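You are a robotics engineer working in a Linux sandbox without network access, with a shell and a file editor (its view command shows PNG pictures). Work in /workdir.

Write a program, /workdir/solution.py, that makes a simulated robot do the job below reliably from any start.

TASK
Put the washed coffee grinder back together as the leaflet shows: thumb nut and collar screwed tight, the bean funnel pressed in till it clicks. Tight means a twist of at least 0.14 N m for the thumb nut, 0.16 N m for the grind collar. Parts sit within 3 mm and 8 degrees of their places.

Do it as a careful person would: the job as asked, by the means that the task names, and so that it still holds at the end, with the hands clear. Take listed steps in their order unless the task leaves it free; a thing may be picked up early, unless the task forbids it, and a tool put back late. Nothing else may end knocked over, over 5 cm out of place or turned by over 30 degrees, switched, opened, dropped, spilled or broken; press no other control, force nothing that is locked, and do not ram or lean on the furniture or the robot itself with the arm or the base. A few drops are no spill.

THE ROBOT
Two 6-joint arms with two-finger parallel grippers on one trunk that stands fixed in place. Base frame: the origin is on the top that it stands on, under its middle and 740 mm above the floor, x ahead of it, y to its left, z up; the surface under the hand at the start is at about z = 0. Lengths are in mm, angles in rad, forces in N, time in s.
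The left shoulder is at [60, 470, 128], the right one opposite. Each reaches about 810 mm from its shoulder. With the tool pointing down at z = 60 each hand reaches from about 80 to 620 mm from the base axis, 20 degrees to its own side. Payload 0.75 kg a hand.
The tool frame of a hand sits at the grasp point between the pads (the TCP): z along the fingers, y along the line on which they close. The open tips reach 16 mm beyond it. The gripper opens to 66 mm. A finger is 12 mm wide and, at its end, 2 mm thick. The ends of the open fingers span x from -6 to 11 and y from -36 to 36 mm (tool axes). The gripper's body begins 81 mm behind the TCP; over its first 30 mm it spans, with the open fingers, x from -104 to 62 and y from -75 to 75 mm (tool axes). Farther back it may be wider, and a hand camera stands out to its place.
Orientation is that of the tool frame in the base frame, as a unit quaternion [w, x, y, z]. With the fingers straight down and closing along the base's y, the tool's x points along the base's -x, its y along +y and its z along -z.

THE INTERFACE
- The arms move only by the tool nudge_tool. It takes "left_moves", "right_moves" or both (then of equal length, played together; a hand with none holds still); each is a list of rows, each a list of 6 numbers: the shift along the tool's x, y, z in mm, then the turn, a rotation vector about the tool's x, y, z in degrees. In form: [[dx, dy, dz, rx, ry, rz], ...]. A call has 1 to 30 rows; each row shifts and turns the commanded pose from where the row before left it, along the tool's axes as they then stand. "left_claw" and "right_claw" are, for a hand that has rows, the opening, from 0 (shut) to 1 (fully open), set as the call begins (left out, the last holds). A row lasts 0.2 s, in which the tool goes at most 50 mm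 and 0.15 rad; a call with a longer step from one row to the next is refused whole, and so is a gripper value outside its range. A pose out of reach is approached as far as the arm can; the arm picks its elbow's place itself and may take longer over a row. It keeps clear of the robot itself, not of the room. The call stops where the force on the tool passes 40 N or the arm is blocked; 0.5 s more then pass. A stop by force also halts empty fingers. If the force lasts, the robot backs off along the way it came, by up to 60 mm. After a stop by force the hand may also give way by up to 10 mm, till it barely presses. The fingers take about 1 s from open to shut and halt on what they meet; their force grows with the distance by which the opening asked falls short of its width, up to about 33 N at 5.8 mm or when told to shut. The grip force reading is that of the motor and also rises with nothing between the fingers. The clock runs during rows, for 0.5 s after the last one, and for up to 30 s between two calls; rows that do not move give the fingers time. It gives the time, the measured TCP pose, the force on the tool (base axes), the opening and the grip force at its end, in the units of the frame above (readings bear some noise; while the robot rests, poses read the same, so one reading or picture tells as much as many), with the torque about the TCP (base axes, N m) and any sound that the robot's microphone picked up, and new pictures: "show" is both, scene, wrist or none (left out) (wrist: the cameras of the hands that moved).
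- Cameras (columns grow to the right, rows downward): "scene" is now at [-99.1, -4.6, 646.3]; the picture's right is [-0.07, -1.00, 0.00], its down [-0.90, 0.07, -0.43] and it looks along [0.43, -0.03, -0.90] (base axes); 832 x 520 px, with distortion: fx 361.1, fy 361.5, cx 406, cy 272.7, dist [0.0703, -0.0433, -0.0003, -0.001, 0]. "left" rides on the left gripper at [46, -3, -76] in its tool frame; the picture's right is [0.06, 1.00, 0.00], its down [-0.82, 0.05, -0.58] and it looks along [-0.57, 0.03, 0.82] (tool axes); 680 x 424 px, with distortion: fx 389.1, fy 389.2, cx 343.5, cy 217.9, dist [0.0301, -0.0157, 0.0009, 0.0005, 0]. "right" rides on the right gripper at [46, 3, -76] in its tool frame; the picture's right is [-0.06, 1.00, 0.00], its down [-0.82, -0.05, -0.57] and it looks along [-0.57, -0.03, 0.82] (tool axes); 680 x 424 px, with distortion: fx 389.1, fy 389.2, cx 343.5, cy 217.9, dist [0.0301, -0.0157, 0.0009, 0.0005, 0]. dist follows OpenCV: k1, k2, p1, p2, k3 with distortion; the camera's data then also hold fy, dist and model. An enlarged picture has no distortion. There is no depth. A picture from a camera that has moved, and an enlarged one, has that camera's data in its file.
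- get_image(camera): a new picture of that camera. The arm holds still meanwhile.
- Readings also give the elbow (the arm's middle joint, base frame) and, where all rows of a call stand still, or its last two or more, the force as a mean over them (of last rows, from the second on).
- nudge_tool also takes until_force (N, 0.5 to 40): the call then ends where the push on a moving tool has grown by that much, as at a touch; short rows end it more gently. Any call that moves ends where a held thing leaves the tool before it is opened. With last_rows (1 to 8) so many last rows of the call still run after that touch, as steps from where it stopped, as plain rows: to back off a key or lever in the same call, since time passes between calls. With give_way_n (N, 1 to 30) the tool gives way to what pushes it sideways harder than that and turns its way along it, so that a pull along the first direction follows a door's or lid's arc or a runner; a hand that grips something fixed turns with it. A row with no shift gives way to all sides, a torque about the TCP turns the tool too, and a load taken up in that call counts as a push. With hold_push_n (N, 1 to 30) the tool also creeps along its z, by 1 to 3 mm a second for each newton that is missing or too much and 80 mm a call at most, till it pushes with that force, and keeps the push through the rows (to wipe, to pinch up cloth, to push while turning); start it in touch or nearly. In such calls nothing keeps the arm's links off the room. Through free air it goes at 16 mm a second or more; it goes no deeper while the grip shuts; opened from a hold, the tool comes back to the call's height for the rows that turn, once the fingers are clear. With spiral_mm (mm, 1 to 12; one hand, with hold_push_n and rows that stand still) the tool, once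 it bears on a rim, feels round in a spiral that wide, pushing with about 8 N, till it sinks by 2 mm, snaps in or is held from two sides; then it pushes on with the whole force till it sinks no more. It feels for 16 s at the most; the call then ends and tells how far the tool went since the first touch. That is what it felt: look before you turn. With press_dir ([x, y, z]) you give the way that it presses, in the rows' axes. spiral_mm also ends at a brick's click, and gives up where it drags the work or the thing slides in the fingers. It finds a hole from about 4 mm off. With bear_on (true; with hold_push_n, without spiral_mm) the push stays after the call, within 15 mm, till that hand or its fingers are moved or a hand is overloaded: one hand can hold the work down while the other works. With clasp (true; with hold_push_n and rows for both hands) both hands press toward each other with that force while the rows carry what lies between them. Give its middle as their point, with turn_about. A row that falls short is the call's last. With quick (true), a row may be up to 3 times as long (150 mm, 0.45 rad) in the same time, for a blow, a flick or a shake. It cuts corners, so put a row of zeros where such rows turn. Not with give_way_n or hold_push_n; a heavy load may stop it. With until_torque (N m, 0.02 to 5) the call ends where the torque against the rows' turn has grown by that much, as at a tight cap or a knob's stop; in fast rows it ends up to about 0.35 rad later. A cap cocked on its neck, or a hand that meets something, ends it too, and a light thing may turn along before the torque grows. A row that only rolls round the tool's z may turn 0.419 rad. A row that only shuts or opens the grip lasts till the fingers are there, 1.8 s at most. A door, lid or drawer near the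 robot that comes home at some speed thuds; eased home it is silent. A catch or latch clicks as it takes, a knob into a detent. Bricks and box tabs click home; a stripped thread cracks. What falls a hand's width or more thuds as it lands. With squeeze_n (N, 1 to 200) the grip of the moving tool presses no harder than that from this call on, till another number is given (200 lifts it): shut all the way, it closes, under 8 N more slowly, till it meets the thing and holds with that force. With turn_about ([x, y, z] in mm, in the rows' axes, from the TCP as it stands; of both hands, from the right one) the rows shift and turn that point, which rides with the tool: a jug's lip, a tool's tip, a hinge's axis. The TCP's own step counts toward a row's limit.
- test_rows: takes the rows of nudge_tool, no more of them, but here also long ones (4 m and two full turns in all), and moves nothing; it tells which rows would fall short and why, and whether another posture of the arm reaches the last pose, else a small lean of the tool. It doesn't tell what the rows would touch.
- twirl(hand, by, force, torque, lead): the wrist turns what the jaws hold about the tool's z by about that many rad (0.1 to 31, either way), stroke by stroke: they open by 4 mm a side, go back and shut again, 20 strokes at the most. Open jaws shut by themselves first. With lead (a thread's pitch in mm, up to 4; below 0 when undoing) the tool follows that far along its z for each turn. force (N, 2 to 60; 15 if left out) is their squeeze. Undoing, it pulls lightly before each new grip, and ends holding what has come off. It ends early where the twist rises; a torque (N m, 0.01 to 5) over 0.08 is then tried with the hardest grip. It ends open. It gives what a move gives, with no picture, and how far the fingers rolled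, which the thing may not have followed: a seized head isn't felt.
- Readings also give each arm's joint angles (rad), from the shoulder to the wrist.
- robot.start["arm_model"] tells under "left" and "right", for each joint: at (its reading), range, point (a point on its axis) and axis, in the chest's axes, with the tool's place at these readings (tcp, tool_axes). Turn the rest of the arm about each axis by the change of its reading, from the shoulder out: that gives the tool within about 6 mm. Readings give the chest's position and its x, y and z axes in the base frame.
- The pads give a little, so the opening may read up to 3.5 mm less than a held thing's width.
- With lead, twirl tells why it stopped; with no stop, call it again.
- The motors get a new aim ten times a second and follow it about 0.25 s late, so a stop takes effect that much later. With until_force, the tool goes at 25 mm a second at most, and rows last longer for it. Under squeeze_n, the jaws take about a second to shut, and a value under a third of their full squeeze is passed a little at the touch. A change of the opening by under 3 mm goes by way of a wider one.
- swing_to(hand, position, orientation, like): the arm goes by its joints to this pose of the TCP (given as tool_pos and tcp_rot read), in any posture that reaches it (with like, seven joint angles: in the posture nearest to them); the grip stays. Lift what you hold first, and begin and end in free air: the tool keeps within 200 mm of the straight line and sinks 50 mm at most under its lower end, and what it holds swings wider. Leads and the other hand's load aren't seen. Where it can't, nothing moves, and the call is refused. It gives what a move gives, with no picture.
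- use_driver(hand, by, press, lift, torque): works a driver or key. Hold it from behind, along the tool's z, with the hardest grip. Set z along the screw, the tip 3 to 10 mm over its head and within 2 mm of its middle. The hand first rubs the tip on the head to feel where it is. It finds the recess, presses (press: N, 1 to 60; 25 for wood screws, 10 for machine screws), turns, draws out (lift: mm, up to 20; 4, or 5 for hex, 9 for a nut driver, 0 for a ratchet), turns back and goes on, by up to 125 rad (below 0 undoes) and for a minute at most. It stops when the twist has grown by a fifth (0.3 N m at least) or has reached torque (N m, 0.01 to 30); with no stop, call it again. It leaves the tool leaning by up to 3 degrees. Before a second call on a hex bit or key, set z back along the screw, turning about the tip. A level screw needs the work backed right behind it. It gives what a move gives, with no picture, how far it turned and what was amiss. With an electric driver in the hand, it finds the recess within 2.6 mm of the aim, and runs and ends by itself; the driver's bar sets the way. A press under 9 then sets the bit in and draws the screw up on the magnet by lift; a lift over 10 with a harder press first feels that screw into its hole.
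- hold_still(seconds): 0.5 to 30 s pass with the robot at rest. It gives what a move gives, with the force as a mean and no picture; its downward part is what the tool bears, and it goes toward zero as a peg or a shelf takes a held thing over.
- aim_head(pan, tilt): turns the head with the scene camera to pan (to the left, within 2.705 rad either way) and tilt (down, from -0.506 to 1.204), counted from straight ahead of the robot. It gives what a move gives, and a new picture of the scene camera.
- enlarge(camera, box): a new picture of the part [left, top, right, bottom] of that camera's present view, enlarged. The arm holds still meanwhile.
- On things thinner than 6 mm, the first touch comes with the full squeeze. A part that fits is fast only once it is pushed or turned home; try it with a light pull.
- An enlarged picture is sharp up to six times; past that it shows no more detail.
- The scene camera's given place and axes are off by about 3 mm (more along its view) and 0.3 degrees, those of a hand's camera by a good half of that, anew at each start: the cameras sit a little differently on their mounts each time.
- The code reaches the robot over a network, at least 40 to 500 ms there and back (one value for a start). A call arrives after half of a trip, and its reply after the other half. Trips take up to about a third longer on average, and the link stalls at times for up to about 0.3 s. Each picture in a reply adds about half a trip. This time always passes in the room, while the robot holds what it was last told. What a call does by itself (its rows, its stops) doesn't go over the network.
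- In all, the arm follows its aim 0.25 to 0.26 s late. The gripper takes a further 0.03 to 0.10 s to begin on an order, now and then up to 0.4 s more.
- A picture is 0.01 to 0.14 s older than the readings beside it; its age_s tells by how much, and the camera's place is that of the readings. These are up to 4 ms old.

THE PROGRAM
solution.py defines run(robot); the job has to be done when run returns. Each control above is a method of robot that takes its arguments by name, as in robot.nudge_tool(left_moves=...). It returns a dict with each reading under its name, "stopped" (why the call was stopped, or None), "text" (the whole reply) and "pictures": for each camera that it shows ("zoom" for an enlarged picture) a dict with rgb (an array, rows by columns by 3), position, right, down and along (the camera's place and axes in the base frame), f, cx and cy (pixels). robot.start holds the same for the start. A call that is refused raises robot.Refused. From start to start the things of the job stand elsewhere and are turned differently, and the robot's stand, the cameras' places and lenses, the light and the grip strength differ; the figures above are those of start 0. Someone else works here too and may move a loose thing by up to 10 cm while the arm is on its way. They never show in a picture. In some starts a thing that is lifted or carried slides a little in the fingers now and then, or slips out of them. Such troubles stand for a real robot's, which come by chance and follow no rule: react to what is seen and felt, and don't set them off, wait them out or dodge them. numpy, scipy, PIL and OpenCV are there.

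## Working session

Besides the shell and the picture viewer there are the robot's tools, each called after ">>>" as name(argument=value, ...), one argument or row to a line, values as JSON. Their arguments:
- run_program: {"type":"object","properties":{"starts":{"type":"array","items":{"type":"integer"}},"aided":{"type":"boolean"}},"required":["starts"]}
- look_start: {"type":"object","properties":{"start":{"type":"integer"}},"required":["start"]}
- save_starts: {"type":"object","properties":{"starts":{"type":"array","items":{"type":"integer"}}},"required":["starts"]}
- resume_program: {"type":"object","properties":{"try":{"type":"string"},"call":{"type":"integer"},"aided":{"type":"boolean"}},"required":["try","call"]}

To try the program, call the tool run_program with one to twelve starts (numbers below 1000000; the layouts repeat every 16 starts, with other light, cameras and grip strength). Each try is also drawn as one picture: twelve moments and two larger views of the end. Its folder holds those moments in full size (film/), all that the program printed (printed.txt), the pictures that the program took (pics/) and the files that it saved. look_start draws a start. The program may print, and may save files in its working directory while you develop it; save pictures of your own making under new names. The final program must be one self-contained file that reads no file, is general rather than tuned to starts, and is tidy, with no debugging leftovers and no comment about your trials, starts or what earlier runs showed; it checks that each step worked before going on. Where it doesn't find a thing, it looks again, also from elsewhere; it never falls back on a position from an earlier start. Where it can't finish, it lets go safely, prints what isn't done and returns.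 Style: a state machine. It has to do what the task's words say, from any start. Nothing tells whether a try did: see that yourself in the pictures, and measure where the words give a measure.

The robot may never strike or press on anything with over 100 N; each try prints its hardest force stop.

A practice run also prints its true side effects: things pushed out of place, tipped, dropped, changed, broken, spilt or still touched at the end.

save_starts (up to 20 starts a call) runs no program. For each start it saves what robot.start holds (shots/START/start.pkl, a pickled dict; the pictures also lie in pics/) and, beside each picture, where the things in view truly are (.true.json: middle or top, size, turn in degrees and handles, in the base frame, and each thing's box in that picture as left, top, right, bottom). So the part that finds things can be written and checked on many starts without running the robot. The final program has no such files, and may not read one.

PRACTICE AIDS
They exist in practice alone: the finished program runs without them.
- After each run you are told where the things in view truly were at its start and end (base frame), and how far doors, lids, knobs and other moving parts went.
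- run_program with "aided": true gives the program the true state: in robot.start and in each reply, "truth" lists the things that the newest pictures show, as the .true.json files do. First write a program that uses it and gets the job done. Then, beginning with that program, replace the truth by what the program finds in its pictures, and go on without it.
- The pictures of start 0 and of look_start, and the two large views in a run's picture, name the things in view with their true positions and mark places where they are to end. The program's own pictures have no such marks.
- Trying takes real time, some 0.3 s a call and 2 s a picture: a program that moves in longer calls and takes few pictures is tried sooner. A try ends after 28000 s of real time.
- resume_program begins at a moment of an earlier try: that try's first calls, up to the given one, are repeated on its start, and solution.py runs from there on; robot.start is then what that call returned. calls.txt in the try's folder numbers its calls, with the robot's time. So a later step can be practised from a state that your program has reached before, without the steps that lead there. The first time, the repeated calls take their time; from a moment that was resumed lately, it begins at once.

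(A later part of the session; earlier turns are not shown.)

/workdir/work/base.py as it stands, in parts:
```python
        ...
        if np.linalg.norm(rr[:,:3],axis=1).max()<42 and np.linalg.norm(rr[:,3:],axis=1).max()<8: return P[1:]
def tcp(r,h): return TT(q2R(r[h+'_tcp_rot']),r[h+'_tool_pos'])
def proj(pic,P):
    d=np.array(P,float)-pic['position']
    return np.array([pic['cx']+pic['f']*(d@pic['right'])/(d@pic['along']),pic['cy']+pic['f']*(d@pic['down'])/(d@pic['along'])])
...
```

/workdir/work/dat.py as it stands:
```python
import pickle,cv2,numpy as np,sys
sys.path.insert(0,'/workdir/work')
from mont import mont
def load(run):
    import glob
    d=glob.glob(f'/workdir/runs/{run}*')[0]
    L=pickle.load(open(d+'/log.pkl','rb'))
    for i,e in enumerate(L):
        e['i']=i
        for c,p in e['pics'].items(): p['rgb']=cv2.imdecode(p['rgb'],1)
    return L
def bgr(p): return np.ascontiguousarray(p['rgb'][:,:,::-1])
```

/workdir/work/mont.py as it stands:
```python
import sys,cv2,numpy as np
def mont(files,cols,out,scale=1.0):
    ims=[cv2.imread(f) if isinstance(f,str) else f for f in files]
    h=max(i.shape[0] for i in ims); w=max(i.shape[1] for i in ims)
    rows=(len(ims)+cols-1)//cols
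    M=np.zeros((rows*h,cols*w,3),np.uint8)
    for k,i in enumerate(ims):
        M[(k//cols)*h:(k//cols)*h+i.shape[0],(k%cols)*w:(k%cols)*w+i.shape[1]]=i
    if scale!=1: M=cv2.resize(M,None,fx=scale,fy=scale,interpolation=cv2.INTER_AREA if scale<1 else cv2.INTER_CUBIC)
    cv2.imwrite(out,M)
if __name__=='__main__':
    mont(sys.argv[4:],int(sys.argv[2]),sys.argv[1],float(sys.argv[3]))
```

View /workdir/work/m1.png

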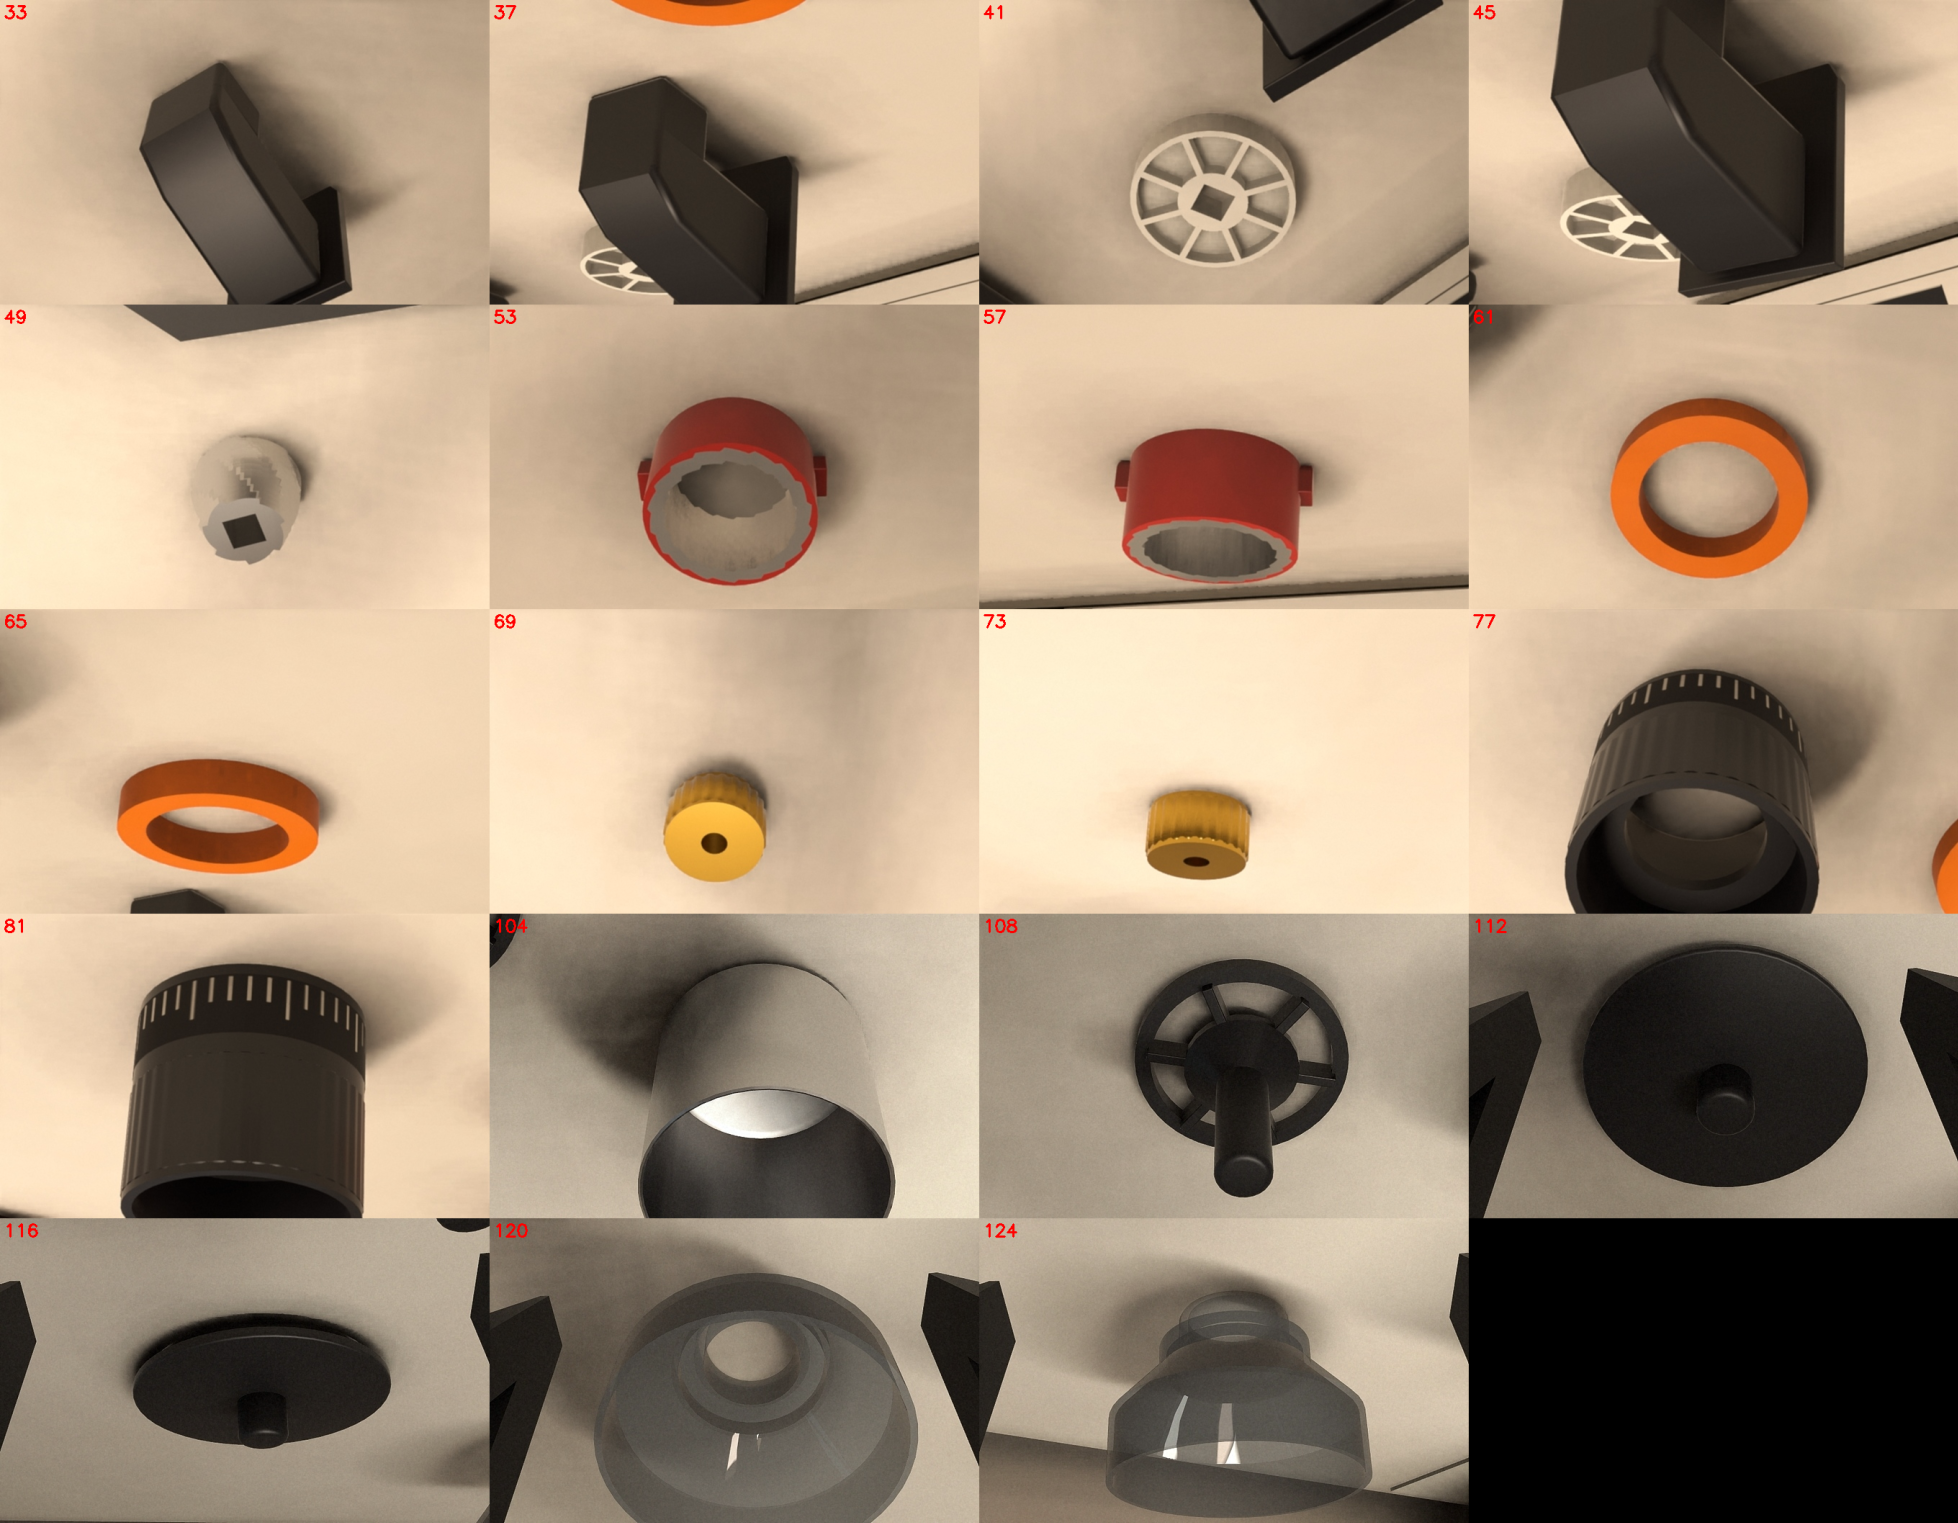

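```bash
cd /workdir; mkdir -p src; cat > src/a_geom.py <<'E'
"""Puts the washed coffee grinder back together with two arms.

Lengths are in mm and angles in rad.  Poses are 4x4 matrices.  Parts and the
grinder are located by fitting their edges to the pictures; the hands are then
steered by what their own cameras see.
"""
import cv2
import numpy as np
from scipy.spatial.transform import Rotation

# ---------------------------------------------------------------- poses

PI = np.pi
DEG = PI / 180
inv = np.linalg.inv
norm = np.linalg.norm


def pose(rot=None, pos=(0, 0, 0)):
    out = np.eye(4)
    if rot is not None:
        out[:3, :3] = rot
    out[:3, 3] = pos
    return out


def shift(x, y, z):
    return pose(None, (x, y, z))


def rot_x(a):
    c, s = np.cos(a), np.sin(a)
    return np.array([[1, 0, 0, 0], [0, c, -s, 0], [0, s, c, 0], [0, 0, 0, 1.0]])


def rot_y(a):
    c, s = np.cos(a), np.sin(a)
    return np.array([[c, 0, s, 0], [0, 1, 0, 0], [-s, 0, c, 0], [0, 0, 0, 1.0]])


def rot_z(a):
    c, s = np.cos(a), np.sin(a)
    return np.array([[c, -s, 0, 0], [s, c, 0, 0], [0, 0, 1, 0], [0, 0, 0, 1.0]])


def from_twist(v):
    """Pose from a shift and a rotation vector."""
    return pose(cv2.Rodrigues(np.asarray(v[3:], float))[0], v[:3])


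def to_twist(t):
    return np.r_[t[:3, 3], Rotation.from_matrix(t[:3, :3]).as_rotvec()]


def skew(v):
    return np.array([[0, -v[2], v[1]], [v[2], 0, -v[0]], [-v[1], v[0], 0.0]])


def adjoint(t):
    """Carries small twists from the frame t into its parent frame."""
    rot = t[:3, :3]
    return np.block([[rot, skew(t[:3, 3]) @ rot], [np.zeros((3, 3)), rot]])


def apply(t, points):
    return np.asarray(points, float) @ t[:3, :3].T + t[:3, 3]


def unit(v):
    return v / np.maximum(norm(v, axis=-1, keepdims=True), 1e-9)


def wrap(a, period=2 * PI):
    return (a + period / 2) % period - period / 2


def yaw_of(t):
    return np.arctan2(t[1, 0] - t[0, 1], t[0, 0] + t[1, 1])


def tilt_of(t):
    return np.arccos(np.clip(t[2, 2], -1, 1))


def spread(shifts, turns, about=None):
    """Covariance of a twist from its deviations (mm, degrees) in the frame `about`."""
    cov = np.diag(np.r_[np.broadcast_to(shifts, 3), np.broadcast_to(turns, 3) * DEG] ** 2)
    return cov if about is None else adjoint(about) @ cov @ adjoint(about).T


E
cat > src/b_shapes.py <<'E'
# ---------------------------------------------------------------- shapes
# Every shape gives points on its edges as seen from an eye, with their
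# tangents, and tells which points it hides from that eye.

GRAZE = 0.8


def along(a, b, step):
    a, b = np.asarray(a, float), np.asarray(b, float)
    n = max(1, int(round(norm(b - a) / step)))
    t = (np.arange(n)[:, None] + 0.5) / n
    return np.hstack([a + t * (b - a), np.tile(unit(b - a), (n, 1))])


def stack(blocks):
    return np.vstack(list(blocks) + [np.zeros((0, 6))])


class Lines:
    """Straight edges that hide nothing."""

    def __init__(self, *paths):
        self.pairs = [pair for path in paths for pair in zip(path, path[1:])]

    def edges(self, eye, step):
        return stack(along(a, b, step) for a, b in self.pairs)

    def hides(self, points, eye):
        return np.zeros(len(points), bool)


class Lathe:
    """Surface of revolution through (radius, height[, 0 if that corner shows no edge])."""

    def __init__(self, profile, solid=True, outline=True):
        self.rings = [p[:2] for p in profile if p[0] > 0 and (len(p) < 3 or p[2])]
        self.rings = list(dict.fromkeys(self.rings))
        self.bands = [(*a[:2], *b[:2]) for a, b in zip(profile, profile[1:])]
        self.solid, self.outline = solid, outline

    def edges(self, eye, step):
        out = []
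        for r, z in self.rings:
            n = max(12, int(2 * PI * r / step))
            a = (np.arange(n) + 0.5) * 2 * PI / n
            c, s = np.cos(a), np.sin(a)
            out.append(np.c_[r * c, r * s, 0 * c + z, -s, c, 0 * c])
        reach, toward = np.hypot(eye[0], eye[1]), np.arctan2(eye[1], eye[0])
        for r0, z0, r1, z1 in self.bands if self.outline else ():
            if abs(z1 - z0) < 1.5:
                continue
            at_eye = r0 + (r1 - r0) * (eye[2] - z0) / (z1 - z0)
            if abs(at_eye) < reach:
                for side in (-1, 1):
                    a = toward + side * np.arccos(at_eye / reach)
                    c, s = np.cos(a), np.sin(a)
                    out.append(along((r0 * c, r0 * s, z0), (r1 * c, r1 * s, z1), step))
        return stack(out)

    def hides(self, points, eye):
        hit = np.zeros(len(points), bool)
        if not self.solid:
            return hit
        (x, y, z), (dx, dy, dz) = points.T, unit(eye - points).T
        far = norm(eye - points, axis=1)
        with np.errstate(all="ignore"):
            for r0, z0, r1, z1 in self.bands:
                if z0 == z1:
                    t = (z0 - z) / dz
                    r = np.hypot(x + t * dx, y + t * dy)
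                    hit |= (t > GRAZE) & (t < far) & ((r - r0) * (r - r1) < 0)
                    continue
                k = (r1 - r0) / (z1 - z0)
                r = r0 + k * (z - z0)
                a = dx * dx + dy * dy - (k * dz) ** 2
                b = x * dx + y * dy - k * dz * r
                root = np.sqrt(b * b - a * (x * x + y * y - r * r))
                for t in ((root - b) / a, (-root - b) / a):
                    hit |= (t > GRAZE) & (t < far) & ((z + t * dz - z0) * (z + t * dz - z1) < 0)
        return hit


class Block:
    """Convex solid between two matching polygons, with rounded edges if `radius` is set."""

    def __init__(self, low, high, radius=0.0, drawn=True):
        low, high = np.asarray(low, float), np.asarray(high, float)
        n, middle = len(low), (low.mean(0) + high.mean(0)) / 2
        faces = [low, high] + [np.array([low[i], low[(i + 1) % n], high[(i + 1) % n], high[i]])
                               for i in range(n)]
        normals = []
        for face in faces:
            normal = unit(np.cross(face, np.roll(face, -1, 0)).sum(0))
            normals.append(normal * np.sign(normal @ (face.mean(0) - middle)))
        self.normals = np.array(normals)
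        self.offsets = np.array([v @ face.mean(0) for v, face in zip(normals, faces)])
        self.radius, self.sides = radius, []
        for i in range(n if drawn else 0):
            j = (i + 1) % n
            self.sides += [(low[i], low[j], 0, i + 2), (high[i], high[j], 1, i + 2),
                           (low[j], high[j], i + 2, j + 2)]

    def edges(self, eye, step):
        out = []
        facing = self.normals @ eye > self.offsets
        for a, b, i, j in self.sides:
            if not self.radius:
                if facing[i] or facing[j]:
                    out.append(along(a, b, step))
            elif facing[i] != facing[j]:
                mean = unit(self.normals[i] + self.normals[j])
                inward = mean * self.radius / (mean @ self.normals[i])
                axis = unit(b - a)
                ray = eye - a + inward
                ray = ray - axis * (ray @ axis)
                side = unit(np.cross(axis, ray))
                sine = min(1.0, self.radius / norm(ray))
                normal = side * np.sign(side @ mean) * np.sqrt(1 - sine ** 2) + unit(ray) * sine
                move = normal * self.radius - inward
                trim = axis * min(self.radius, norm(b - a) / 3)
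                out.append(along(a + move + trim, b + move - trim, step))
        return stack(out)

    def hides(self, points, eye):
        rays = eye - points
        slope = rays @ self.normals.T
        depth = self.offsets - 0.42 * self.radius - 0.1 - points @ self.normals.T
        t = depth / np.where(np.abs(slope) < 1e-9, 1e-9, slope)
        enter = np.where(slope < 0, t, 0).max(1).clip(0)
        leave = np.where(slope >= 0, t, 1).min(1).clip(None, 1)
        return leave > enter


def box(xs, ys, zs, radius=0.0, drawn=True):
    corners = [(xs[0], ys[0]), (xs[1], ys[0]), (xs[1], ys[1]), (xs[0], ys[1])]
    return Block(*[[(x, y, z) for x, y in corners] for z in zs], radius, drawn)


def square(half, z):
    return [(half, half, z), (-half, half, z), (-half, -half, z), (half, -half, z), (half, half, z)]


class Group:
    """Shapes together, each alone or as (shape, pose)."""

    def __init__(self, *members):
        pairs = [m if isinstance(m, tuple) else (m, np.eye(4)) for m in members]
        self.members = [(shape, t, inv(t)) for shape, t in pairs]

    def edges(self, eye, step):
        out = []
        for shape, t, back in self.members:
            e = shape.edges(apply(back, eye), step)
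            out.append(np.hstack([apply(t, e[:, :3]), e[:, 3:] @ t[:3, :3].T]))
        return stack(out)

    def hides(self, points, eye):
        hit = np.zeros(len(points), bool)
        for shape, _, back in self.members:
            hit |= shape.hides(apply(back, points), apply(back, eye))
        return hit


class Cover:
    """A shape that only hides things."""

    def __init__(self, shape):
        self.hides = shape.hides

    def edges(self, eye, step):
        return stack([])


E
cat > src/c_fit.py <<'E'
# ---------------------------------------------------------------- fitting shapes to pictures

class View:
    """A picture, with the camera's pose in whatever frame the fit is made in."""

    def __init__(self, picture):
        self.rgb = np.asarray(picture["rgb"])
        self.height, self.width = self.rgb.shape[:2]
        self.tone = np.sqrt(self.rgb.astype(np.float32) + 4) * 16
        self.focal = np.array([picture["f"], picture.get("fy", picture["f"])], float)
        self.centre = np.array([picture["cx"], picture["cy"]], float)
        self.dist = np.asarray(picture.get("dist", np.zeros(5)), float)
        u, _, vt = np.linalg.svd(np.c_[picture["right"], picture["down"], picture["along"]])
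        self.pose = pose(u @ vt, picture["position"])
        self.blockers = []
        self._slopes = {}

    def pixels(self, local):
        """Pixels of points in the camera's frame; those out of its field land far outside."""
        flat = local[..., :2] / np.maximum(local[..., 2:], 1e-3)
        x, y = flat[..., 0], flat[..., 1]
        r2 = np.minimum(x * x + y * y, 2.2)
        k1, k2, p1, p2, k3 = self.dist
        scale = 1 + r2 * (k1 + r2 * (k2 + r2 * k3))
        bent = np.stack([x * scale + 2 * p1 * x * y + p2 * (r2 + 2 * x * x),
                         y * scale + 2 * p2 * x * y + p1 * (r2 + 2 * y * y)], -1)
        return bent * self.focal + self.centre

    def project(self, points):
        return self.pixels(apply(inv(self.pose), points))

    def rays(self, pixels):
        flat = cv2.undistortPoints(((pixels - self.centre) / self.focal).reshape(-1, 1, 2),
                                   np.eye(3), self.dist).reshape(-1, 2)
        return np.c_[flat, np.ones(len(flat))] @ self.pose[:3, :3].T

    def on_level(self, pixels, z):
        rays = self.rays(np.asarray(pixels, float))
        return self.pose[:3, 3] + rays * ((z - self.pose[2, 3]) / rays[:, 2])[:, None]

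    def inside(self, pixels, margin=3):
        return ((pixels >= margin) & (pixels < (self.width - margin, self.height - margin))).all(-1)

    def sees(self, points):
        free = self.inside(self.project(points))
        for shape in self.blockers:
            free[free] = ~shape.hides(points[free], self.pose[:3, 3])
        return free

    def slopes(self, blur):
        """Edge strength (0 to 1) across each of eight directions, for edges up to `blur` off."""
        if blur not in self._slopes:
            fine = cv2.GaussianBlur(self.tone, (0, 0), 1.1)
            sharp = fine - 0.8 * cv2.GaussianBlur(self.tone, (0, 0), 4)
            gx, gy = (cv2.Sobel(sharp, cv2.CV_32F, *d, scale=1 / 8) for d in ((1, 0), (0, 1)))
            xx, xy, yy = (cv2.GaussianBlur((a * b).mean(2), (0, 0), 0.7)
                          for a, b in ((gx, gx), (gx, gy), (gy, gy)))
            floor = max(0.5, 6 * float(np.median(xx + yy)))
            maps = []
            for a in np.arange(8) * PI / 8:
                c, s = np.cos(a), np.sin(a)
                across = c * c * xx + 2 * c * s * xy + s * s * yy
                strength = np.maximum(3 * across - 2 * (xx + yy), 0) / (xx + yy + floor)
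                strength = strength.astype(np.float32)
                if blur > 1:
                    strength = cv2.dilate(strength, cv2.getStructuringElement(
                        cv2.MORPH_ELLIPSE, (2 * (blur // 2) + 1,) * 2))
                maps.append(cv2.GaussianBlur(strength, (0, 0), 0.4 * blur + 0.2))
            self._slopes[blur] = np.array(maps)
        return self._slopes[blur]


def visible_edges(view, shape, at, gap=7.0, most=700):
    """Edge points of a shape at a pose that a view can see, about `gap` pixels apart."""
    local = inv(view.pose) @ at
    eye = inv(local)[:3, 3]
    rough = apply(local, shape.edges(eye, 12.0)[:, :3])
    rough = rough[view.inside(view.pixels(rough), -60)]
    if not len(rough):
        return stack([])
    edges = shape.edges(eye, max(0.6, gap * np.percentile(rough[:, 2], 30) / view.focal[0]))
    edges = edges[view.sees(apply(at, edges[:, :3]))]
    edges = edges[~shape.hides(edges[:, :3], eye)]
    edges = edges[np.abs((unit(eye - edges[:, :3]) * edges[:, 3:]).sum(1)) < 0.97]
    return edges[np.linspace(0, len(edges) - 1, min(most, len(edges))).astype(int)]


def drawn(view, edges, at):
    """Pixels and picture normals of edge points."""
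    local = inv(view.pose) @ at
    pixels = view.pixels(apply(local, edges[:, :3]))
    tangent = unit(view.pixels(apply(local, edges[:, :3] + 0.1 * edges[:, 3:])) - pixels)
    return pixels, np.c_[-tangent[:, 1], tangent[:, 0]]


def direction_bins(normals):
    return np.round(np.arctan2(normals[..., 1], normals[..., 0]) * 8 / PI).astype(int) % 8


def nearest_edges(view, pixels, normals, reach):
    """Offset along each normal to the most likely picture edge, and that edge's weight."""
    pace = max(0.5, reach / 12)
    steps = np.arange(-np.ceil(reach / pace) - 8, np.ceil(reach / pace) + 9) * pace
    tangents = np.c_[normals[:, 1], -normals[:, 0]]
    profile = 0
    for side in (-2.4, -1.2, 0, 1.2, 2.4):
        grid = ((pixels + side * tangents)[:, None] + steps[:, None] * normals[:, None])
        profile = profile + cv2.remap(view.tone, grid.astype(np.float32), None, cv2.INTER_LINEAR,
                                      borderMode=cv2.BORDER_REPLICATE) / 5
    smooth = cv2.GaussianBlur(profile, (9, 1), max(0.7, 0.6 / pace))
    slope = norm(smooth[:, 2:] - smooth[:, :-2], axis=2) / (2 * min(pace, 1.0))
    left, middle, right = slope[:, 6:-8], slope[:, 7:-7], slope[:, 8:-6]
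    rise = np.maximum(middle - np.minimum(slope[:, 1:-13], slope[:, 13:-1]), 0)
    strength = np.where((middle >= left) & (middle > right), rise ** 2 / (rise ** 2 + 6.0), 0)
    steps = steps[8:-8]
    liking = strength * middle ** 0.25 * np.exp(-(steps / (0.8 * reach)) ** 2)
    pick = np.arange(len(pixels)), liking.argmax(1)
    bend = np.minimum(left[pick] - 2 * middle[pick] + right[pick], -1e-6)
    fraction = np.clip(0.5 * (left[pick] - right[pick]) / bend, -0.5, 0.5)
    return steps[pick[1]] + fraction * pace, strength[pick]


def pixel_jacobian(view, edges, at, normals):
    """How far each edge point moves along its normal with a twist in the shape's frame."""
    local = inv(view.pose) @ at
    p = apply(local, edges[:, :3])
    pull = np.c_[normals, -(normals * p[:, :2]).sum(1) / p[:, 2]] * (view.focal[0] / p[:, 2:])
    pull = pull @ local[:3, :3]
    return np.hstack([pull, np.cross(edges[:, :3], pull)])


class Fit:
    """A fitted pose, its covariance, and the share of the shape's edges found there."""

    def __init__(self, at, cov, support, count, surprise):
        self.pose, self.cov, self.support = at, cov, support
        self.count, self.surprise = count, surprise


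def refine(views, shape, guess, cov, start=None, reaches=(8, 5, 3, 2, 1.5)):
    """Pulls a shape onto the edges in the views, starting near `guess` with covariance `cov`."""
    at = guess if start is None else start
    prior = inv(cov)
    info, found, count, samples = prior, 0.0, 0, []
    for stage, reach in enumerate(reaches):
        if stage in (0, 2):
            samples = [(v, e) for v in views if len(e := visible_edges(v, shape, at))]
        if not samples:
            return Fit(guess, cov, 0.0, 0, 0.0)
        jac, offset, strength = [], [], []
        for view, edges in samples:
            pixels, normals = drawn(view, edges, at)
            d, s = nearest_edges(view, pixels, normals, reach)
            jac.append(pixel_jacobian(view, edges, at, normals))
            offset.append(d)
            strength.append(s)
        jac, offset, strength = np.vstack(jac), np.concatenate(offset), np.concatenate(strength)
        away, step = to_twist(inv(guess) @ at), np.zeros(6)
        for scale in reach * np.array([1.0, 0.6, 0.4, 0.3, 0.3]):
            weight = strength / (1 + ((offset - jac @ step) / scale) ** 2) ** 2
            weight = weight / (2.0 + 0.5 * reach ** 2)
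            info = prior + jac.T @ (jac * weight[:, None])
            step = np.linalg.solve(info, jac.T @ (weight * offset) - prior @ away)
        at = at @ from_twist(step)
        found = (strength * np.exp(-((offset - jac @ step) / 1.3) ** 2)).sum()
        count = len(offset)
    away = to_twist(inv(guess) @ at)
    return Fit(at, inv(info), found / count, count, float(away @ prior @ away))


def search(views, shape, guess, cov, tries=3, turns=(0,)):
    """Like refine, but first looks over all the places in the first view that `cov` allows."""
    view, starts = views[0], []
    for turn in turns:
        at = guess @ rot_z(turn)
        edges = visible_edges(view, shape, at, most=200)
        if len(edges) < 8:
            continue
        pixels, normals = drawn(view, edges, at)
        slide = np.array([pixel_jacobian(view, edges, at, np.tile(axis, (len(edges), 1))).mean(0)
                          for axis in np.eye(2)])
        scatter = slide @ cov @ slide.T + np.eye(2)
        reach = np.minimum(3 * np.sqrt(np.diag(scatter)), 260)
        pace = int(np.clip(reach.max() / 20, 2, 6))
        grid = np.stack(np.meshgrid(*[np.arange(-(r // pace), r // pace + 1) * pace
                                      for r in reach.astype(int)]), -1)
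        spots = np.round(pixels).astype(np.int32) + grid[:, :, None].astype(np.int32)
        x, y = spots[..., 0], spots[..., 1]
        score = view.slopes(pace + 1)[direction_bins(normals), y.clip(0, view.height - 1),
                                      x.clip(0, view.width - 1)]
        score = np.where(view.inside(spots, 0), score, 0.15).mean(-1)
        score = (score - 0.004 * ((grid @ inv(scatter)) * grid).sum(-1)).astype(np.float32)
        peaks = np.argwhere(score >= cv2.dilate(score, np.ones((3, 3))))
        for i, j in sorted(peaks, key=lambda p: -score[tuple(p)])[:tries]:
            twist = cov @ slide.T @ inv(scatter) @ grid[i, j]
            starts.append((score[i, j], at, at @ from_twist(twist)))
    starts.sort(key=lambda s: -s[0])
    fits = [refine(views, shape, at, cov, start) for score, at, start in starts[:tries]
            if score > 0.7 * starts[0][0]]
    fits.append(refine(views, shape, guess, cov))
    return max(fits, key=lambda f: f.support * min(1.0, f.count / 40) - 0.002 * f.surprise)


E
cat > work/vis.py <<'E'
import sys,glob
sys.path.insert(0,'/workdir/work')
from dat import *
_src=''.join(open(f).read() for f in sorted(glob.glob('/workdir/src/[a-z]_*.py')))
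exec(compile(_src,'src','exec'))
np.set_printoptions(precision=2,suppress=True,linewidth=200)
def overlay(view,items,scale=1,gap=7,txt=None):
    im=np.ascontiguousarray(view.rgb[:,:,::-1])
    im=(255*(im/255.)**0.65).astype(np.uint8)
    if scale!=1: im=cv2.resize(im,None,fx=scale,fy=scale,interpolation=cv2.INTER_CUBIC)
    for k,(shape,at) in enumerate(items):
        e=visible_edges(view,shape,at,gap=gap,most=3000)
        if not len(e): continue
        px,_=drawn(view,e,at)
        for p in (px+0.5)*scale-0.5: cv2.circle(im,(int(p[0]*16),int(p[1]*16)),16,[(0,0,255),(255,0,0),(255,0,255),(0,255,255)][k%4],-1,cv2.LINE_AA,4)
    if txt: cv2.putText(im,txt,(5,22),0,.7,(0,255,255),2)
    return im
def tw(T):
    v=to_twist(T);return np.r_[v[:3],v[3:]/DEG]
def truth_pose(t): return shift(t['centre'][0],t['centre'][1],t['foot_top_z'][0])@rot_z(t['yaw']*DEG)
E
python3 - <<'E'
import sys; sys.path.insert(0,'work')
from vis import *
L=load('004_start11')
print([(e['i'],e['tag'],list(e['pics'])) for e in L[:32] if e['pics']])
ims=[]
for i in (4,5,6,7):
    v=View(L[i]['pics']['zoom']); ims.append(bgr(L[i]['pics']['zoom']))
mont(ims,2,'work/m1.png',1)
E
```

```text
[(0, '', ['scene']), (3, 'scene', ['scene']), (4, 'scene', ['zoom']), (5, 'scene', ['zoom']), (6, 'scene', ['zoom']), (7, 'scene', ['zoom']), (8, 'dosing cup', ['zoom']), (9, 'grounds chute', ['zoom']), (10, 'sweeper wheel', ['zoom']), (11, 'cone burr', ['zoom']), (12, 'ring burr', ['zoom']), (13, 'silicone seal', ['zoom']), (14, 'finger guard', ['zoom']), (15, 'funnel lid', ['zoom']), (16, 'thumb nut', ['zoom']), (17, 'grind collar', ['zoom']), (18, 'bean funnel', ['zoom']), (20, 'body', ['left']), (21, 'body', ['zoom']), (22, 'body', ['left']), (23, 'body', ['zoom']), (24, 'body', ['left']), (25, 'body', ['zoom']),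 (26, 'body', ['left']), (27, 'body', ['zoom']), (28, 'body', ['left']), (29, 'body', ['zoom'])]
```

View /workdir/work/m1.png

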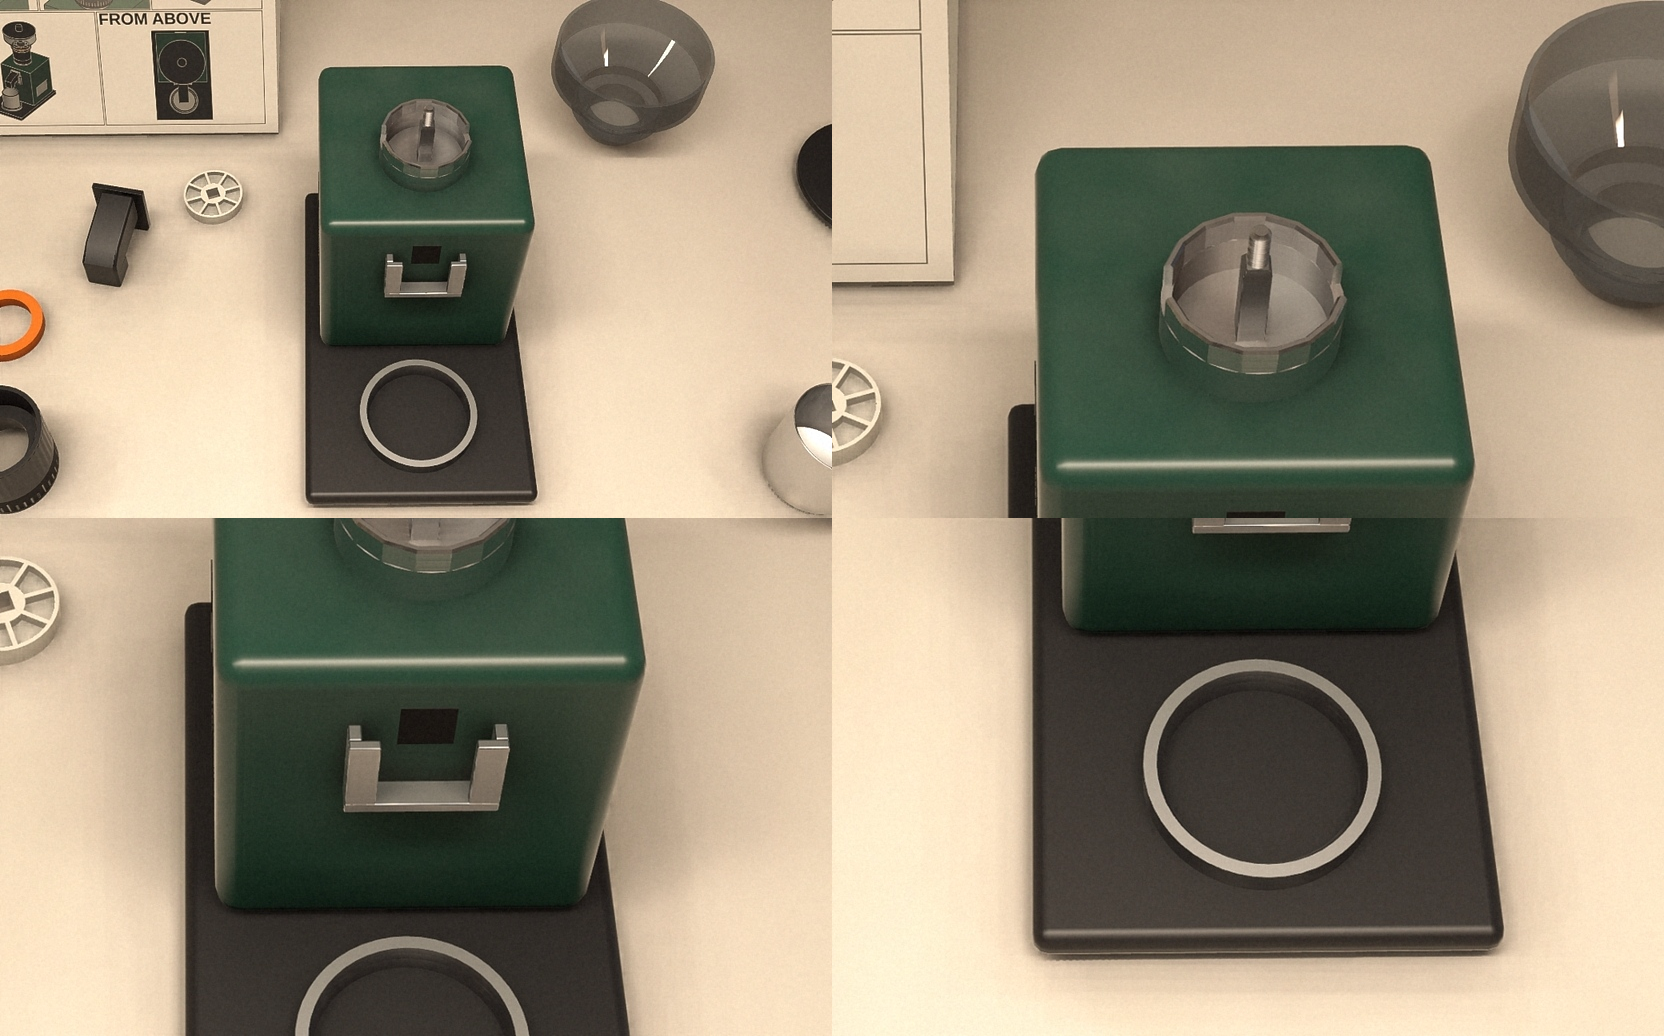

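```bash
cd /workdir; python3 - <<'E'
import sys; sys.path.insert(0,'work')
from vis import *
L=load('004_start11');b=np.array([275,-60,0])
V={i:View(L[i]['pics']['zoom']) for i in (5,6,7)}
def lv(i,p,z): return V[i].on_level(np.array([p],float),z)[0]-b
print('stud',lv(5,(428,231),198))
for z in (150,155,160):print(z,'col',lv(5,(420,146),z),lv(5,(204,300),z),lv(5,(622,300),z),lv(5,(420,470),z))
for z in (10,12,15): print(z,'colbot',lv(7,(420,110),z),lv(7,(231,90),z),lv(7,(610,90),z))
for z in (15,20): print(z,'ring',lv(7,(430,141),z),lv(7,(430,359),z),lv(7,(311,250),z),lv(7,(550,250),z),lv(7,(325,250),z))
for z in (165,170,175): print(z,'holder',lv(5,(425,213),z),lv(5,(420,352),z),lv(5,(329,282),z),lv(5,(512,275),z))
def ox(i,p,x):
    v=V[i];r=v.rays(np.array([p],float))[0];e=v.pose[:3,3]-b;return e+r*(x-e[0])/r[0]
print('decal',ox(6,(399,191),-20),ox(6,(455,226),-20))
print('rail',ox(6,(348,225),-28),ox(6,(380,225),-28),ox(6,(509,222),-28),ox(6,(343,293),-28),ox(6,(499,291),-28),ox(6,(343,286),-28))
E
```

```text
stud [ 35.07  -0.33 198.  ]
150 col [110.27  -6.19 150.  ] [ 50.64  59.16 150.  ] [ 50.33 -60.67 150.  ] [ -8.87   0.65 150.  ]
155 col [105.62  -5.54 155.  ] [ 46.58  59.17 155.  ] [ 46.27 -59.48 155.  ] [-12.34   1.23 155.  ]
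160 col [100.97  -4.89 160.  ] [ 42.52  59.17 160.  ] [ 42.22 -58.3  160.  ] [-15.82   1.81 160.  ]
10 colbot [-6.23 -2.52 10.  ] [ 1.26 58.31 10.  ] [  0.94 -64.42  10.  ]
12 colbot [-7.33 -2.32 12.  ] [ 0.14 58.31 12.  ] [ -0.18 -64.03  12.  ]
15 colbot [-8.98 -2.04 15.  ] [-1.54 58.32 15.  ] [ -1.86 -63.46  15.  ]
15 ring [-20.11  -4.63  15.  ] [-93.04  -0.71  15.  ] [-57.58  33.93  15.  ] [-57.77 -39.45  15.  ] [-57.59  29.63  15.  ]
20 ring [-22.77  -4.13  20.  ] [-95.13  -0.24  20.  ] [-59.95  34.13  20.  ] [-60.14 -38.68  20.  ] [-59.96  29.86  20.  ]
165 holder [ 70.34  -4.18 165.  ] [ 20.01   0.14 165.  ] [ 44.85  24.18 165.  ] [ 47.25 -27.24 165.  ]
170 holder [ 65.95  -3.53 170.  ] [ 16.14   0.74 170.  ] [ 40.72  24.54 170.  ] [ 43.1  -26.36 170.  ]
175 holder [ 61.57  -2.89 175.  ] [ 12.27   1.35 175.  ] [ 36.59  24.9  175.  ] [ 38.95 -25.47 175.  ]
decal [-20.     8.34 145.99] [-20.    -8.51 128.31]
rail [-28.    22.36 141.32] [-28.    13.62 141.28] [-28.   -21.46 142.65] [-28.    22.06 105.56] [-28.   -22.45 106.47] [-28.    22.24 109.4 ]
```

```bash
cd /workdir; cat > work/ba.py <<'E'
from vis import *
def bundle(make,P,free,groups,reaches=(10,8,6,4,3,2,2,1.5),psig=3.,verbose=True):
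    """groups: list of dict(views=[...], pose=T, guess=T, cov=6x6)"""
    P=dict(P);P0=dict(P);n=len(free)
    for reach in reaches:
        shape=make(P);alts=[(make({**P,k:P[k]+0.02}),make({**P,k:P[k]-0.02})) for k in free]
        J=[];D=[];S=[];N=n+6*len(groups)
        for gi,g in enumerate(groups):
            for v in g['views']:
                at=g['pose'];local=inv(v.pose)@at;eye=inv(local)[:3,3]
                step=max(0.5,6*norm(eye-g.get('mid',[0,0,0]))/v.focal[0])*1.0037
                E=shape.edges(eye,step)
                m=v.sees(apply(at,E[:,:3]))&~shape.hides(E[:,:3],eye)&(np.abs((unit(eye-E[:,:3])*E[:,3:]).sum(1))<0.97)
                if m.sum()<3: continue
                px,nn=drawn(v,E[m],at);d,s=nearest_edges(v,px,nn,reach)
                j=np.zeros((m.sum(),N));j[:,n+6*gi:n+6*gi+6]=pixel_jacobian(v,E[m],at,nn)
                for k,al in enumerate(alts):
                    for a,sg in zip(al,(1,-1)):
                        E2=a.edges(eye,step)
                        if len(E2)==len(E) and np.abs(E2[:,:3]-E[:,:3]).max()<0.3:
                            j[:,k]=((drawn(v,E2[m],at)[0]-px)*nn).sum(1)/0.02*sg;break
                J.append(j);D.append(d);S.append(s)
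        J=np.vstack(J);D=np.concatenate(D);S=np.concatenate(S)
        H0=np.zeros((N,N));away=np.zeros(N)
        H0[:n,:n]=np.eye(n)/psig**2;away[:n]=[P[k]-P0[k] for k in free]
        for gi,g in enumerate(groups):
            sl=slice(n+6*gi,n+6*gi+6);H0[sl,sl]=inv(g['cov']);away[sl]=to_twist(inv(g['guess'])@g['pose'])
        x=np.zeros(N)
        for sc in reach*np.array([1,.6,.4,.3,.3]):
            w=S/(1+((D-J@x)/sc)**2)**2/(2+.5*reach**2)
            H=H0+J.T@(J*w[:,None]);x=np.linalg.solve(H,J.T@(w*D)-H0@away)
        for k,dx in zip(free,x): P[k]+=dx
        for gi,g in enumerate(groups): g['pose']=g['pose']@from_twist(x[n+6*gi:n+6*gi+6])
    sd=np.sqrt(np.diag(inv(H)))
    if verbose: print('support %.2f'%((S*np.exp(-((D-J@x)/1.3)**2)).mean()),', '.join(f'{k}={P[k]:.2f}({s:.2f})' for k,s in zip(free,sd)))
    return P
def finger_cover(gap):
    out=[]
    for s in (-1,1):
        y=gap/2
        out.append(Block([(-8,s*(y-1.5),18),(13,s*(y-1.5),18),(13,s*(y+5),18),(-8,s*(y+5),18)],[(-32,s*(y-1.5),-60),(32,s*(y-1.5),-60),(32,s*(y+32),-60),(-32,s*(y+32),-60)],drawn=False))
    return Group(*out)
def q2T(r,h):
    q=r[h+'_tcp_rot'];return pose(Rotation.from_quat([q[1],q[2],q[3],q[0]]).as_matrix(),r[h+'_tool_pos'])
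def hand_groups(L,tags,cond=lambda e:True):
    G=[]
    for e in L:
        for c,p in e['pics'].items():
            cam=c if c!='zoom' else e['k']['camera']
            if cam=='scene' : continue
            if e['tag'] not in tags or not cond(e): continue
            v=View(p);T=q2T(e['state'],cam)
            v.blockers=[Group((finger_cover(e['state'][cam+'_finger_gap']),T))]
            if c=='zoom' and G and G[-1]['i']>=e['i']-1 : G[-1]['views'].append(v);G[-1]['i']=e['i']
            else: G.append(dict(views=[v],tcp=T,i=e['i'],hand=cam,e=e))
    return G
E
cat > work/fitbody.py <<'E'
from ba import *
def make(P):
    m=[box((-115,115),(-70,70),(P['b0'],P['b1']),P['br']),
       box((P['c0'],P['c1']),(-P['cw'],P['cw']),(P['cb'],P['ct']),P['cr']),
       (Lathe([(P['ri'],P['b1'],0),(P['ri'],P['rt']),(P['ro'],P['rt']),(P['ro'],P['b1'],0)],outline=False),shift(P['rx'],0,0)),
       (Lathe([(P['hi'],P['ht']-8,0),(P['hi'],P['ht'],0),(P['ho'],P['ht']),(P['ho'],P['ct'],0)],outline=False),shift(P['sx'],0,0))]
    return Group(*m)
P=dict(b0=0,b1=12,br=3,c0=-13,c1=105,cw=60,cb=12,ct=153,cr=6,ri=32,ro=36.4,rt=18,rx=-57,hi=23,ho=25.5,ht=172,sx=42)
G=[]
for run,b in (('004_start11',(275,-60,0)),):
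    L=load(run);B=shift(*b)
    G.append(dict(views=[View(L[i]['pics']['zoom']) for i in (4,5,6,7)],guess=B,pose=B,cov=spread(3,0.3,inv(B)@View(L[3]['pics']['scene']).pose)))
    for g in hand_groups(L,['body']):
        g.update(guess=B,cov=spread(6,3.5,inv(B)@g['tcp']),mid=[0,0,120])
        f=search(g['views'][:1],make(P),B,g['cov'],tries=5);g['pose']=f.pose
        print(g['i'],round(f.support,2),f.count,tw(inv(g['tcp'])@B@inv(f.pose)@g['tcp']))
        G.append(g)
P=bundle(make,P,list(P),G)
for g in G[1:]: print(g['i'],tw(inv(g['tcp'])@B@inv(g['pose'])@g['tcp']))
mont([overlay(g['views'][0],[(make(P),g['pose'])]) for g in G[1:]],4,'work/m1.png',0.72)
E
time python3 work/fitbody.py
```

```text
21 0.43 221 [ 3.13 -0.32  0.56  1.34 -0.06 -1.07]
23 0.62 130 [ 0.84  2.3  -0.    0.13  0.57 -1.8 ]
25 0.51 221 [ 1.23 -1.39  1.46  1.6  -1.29  0.35]
27 0.66 258 [ 7.44  4.64 -6.49  2.66  0.28  0.39]
29 0.55 284 [ 0.67 -0.01 -4.84  1.67 -1.25 -0.44]
86 0.6 246 [-0.54 -1.27  0.25  1.4   0.7   0.15]
88 0.58 186 [ 2.12  0.79  2.05  1.16 -0.16 -0.18]
90 0.67 117 [-2.05 -0.96  5.29  0.3   0.99 -1.03]
92 0.7 205 [-2.22 -4.79 -2.15  0.2   0.24 -0.46]
94 0.52 232 [-0.1  -0.27  4.86 -0.03  0.45  0.59]
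96 0.69 321 [ 0.29 -3.2  -2.09  0.37 -0.28 -0.46]
98 0.69 261 [ 4.67 -3.91 -2.37  0.6   0.03 -0.44]
100 0.63 267 [ 5.43 -2.74 -1.38 -0.18  0.67 -0.49]
support 0.64 b0=-0.42(1.22), b1=12.93(1.31), br=5.94(1.22), c0=-13.81(0.13), c1=109.10(0.21), cw=60.06(0.07), cb=10.84(0.98), ct=152.70(0.95), cr=8.50(0.39), ri=32.07(0.07), ro=36.27(0.07), rt=18.48(0.97), rx=-59.17(0.10), hi=23.00(3.00), ho=24.32(0.06), ht=172.33(0.94), sx=39.23(0.19)
21 [ 5.28  3.21 -4.17  2.49  0.12 -0.37]
23 [ 2.61  1.44 -2.93 -0.16  0.57 -2.27]
25 [ 4.11  2.18 -1.96  2.4  -1.84  0.22]
27 [ 2.98  6.04 -4.56  3.07  0.99  0.59]
29 [-3.24  0.58 -3.04  1.77 -0.66 -0.22]
86 [-1.51  0.15  3.21  1.37  1.01  0.41]
88 [ 0.63  2.79  2.13  1.87  0.71 -0.01]
90 [ 0.96  0.53  3.27  0.66  0.39 -0.11]
92 [-1.81 -5.12  0.34  0.16  0.21 -0.49]
94 [-1.61 -3.26  3.74 -0.3   1.62 -0.87]
96 [ 0.11 -4.03  2.07  0.49 -0.99 -0.69]
98 [ 0.16 -4.55 -1.9   0.34  0.91 -0.33]
100 [ 4.33 -2.95 -1.2  -0.07  0.92 -0.72]
real	0m8.852s
user	0m9.580s
sys	0m0.423s
```

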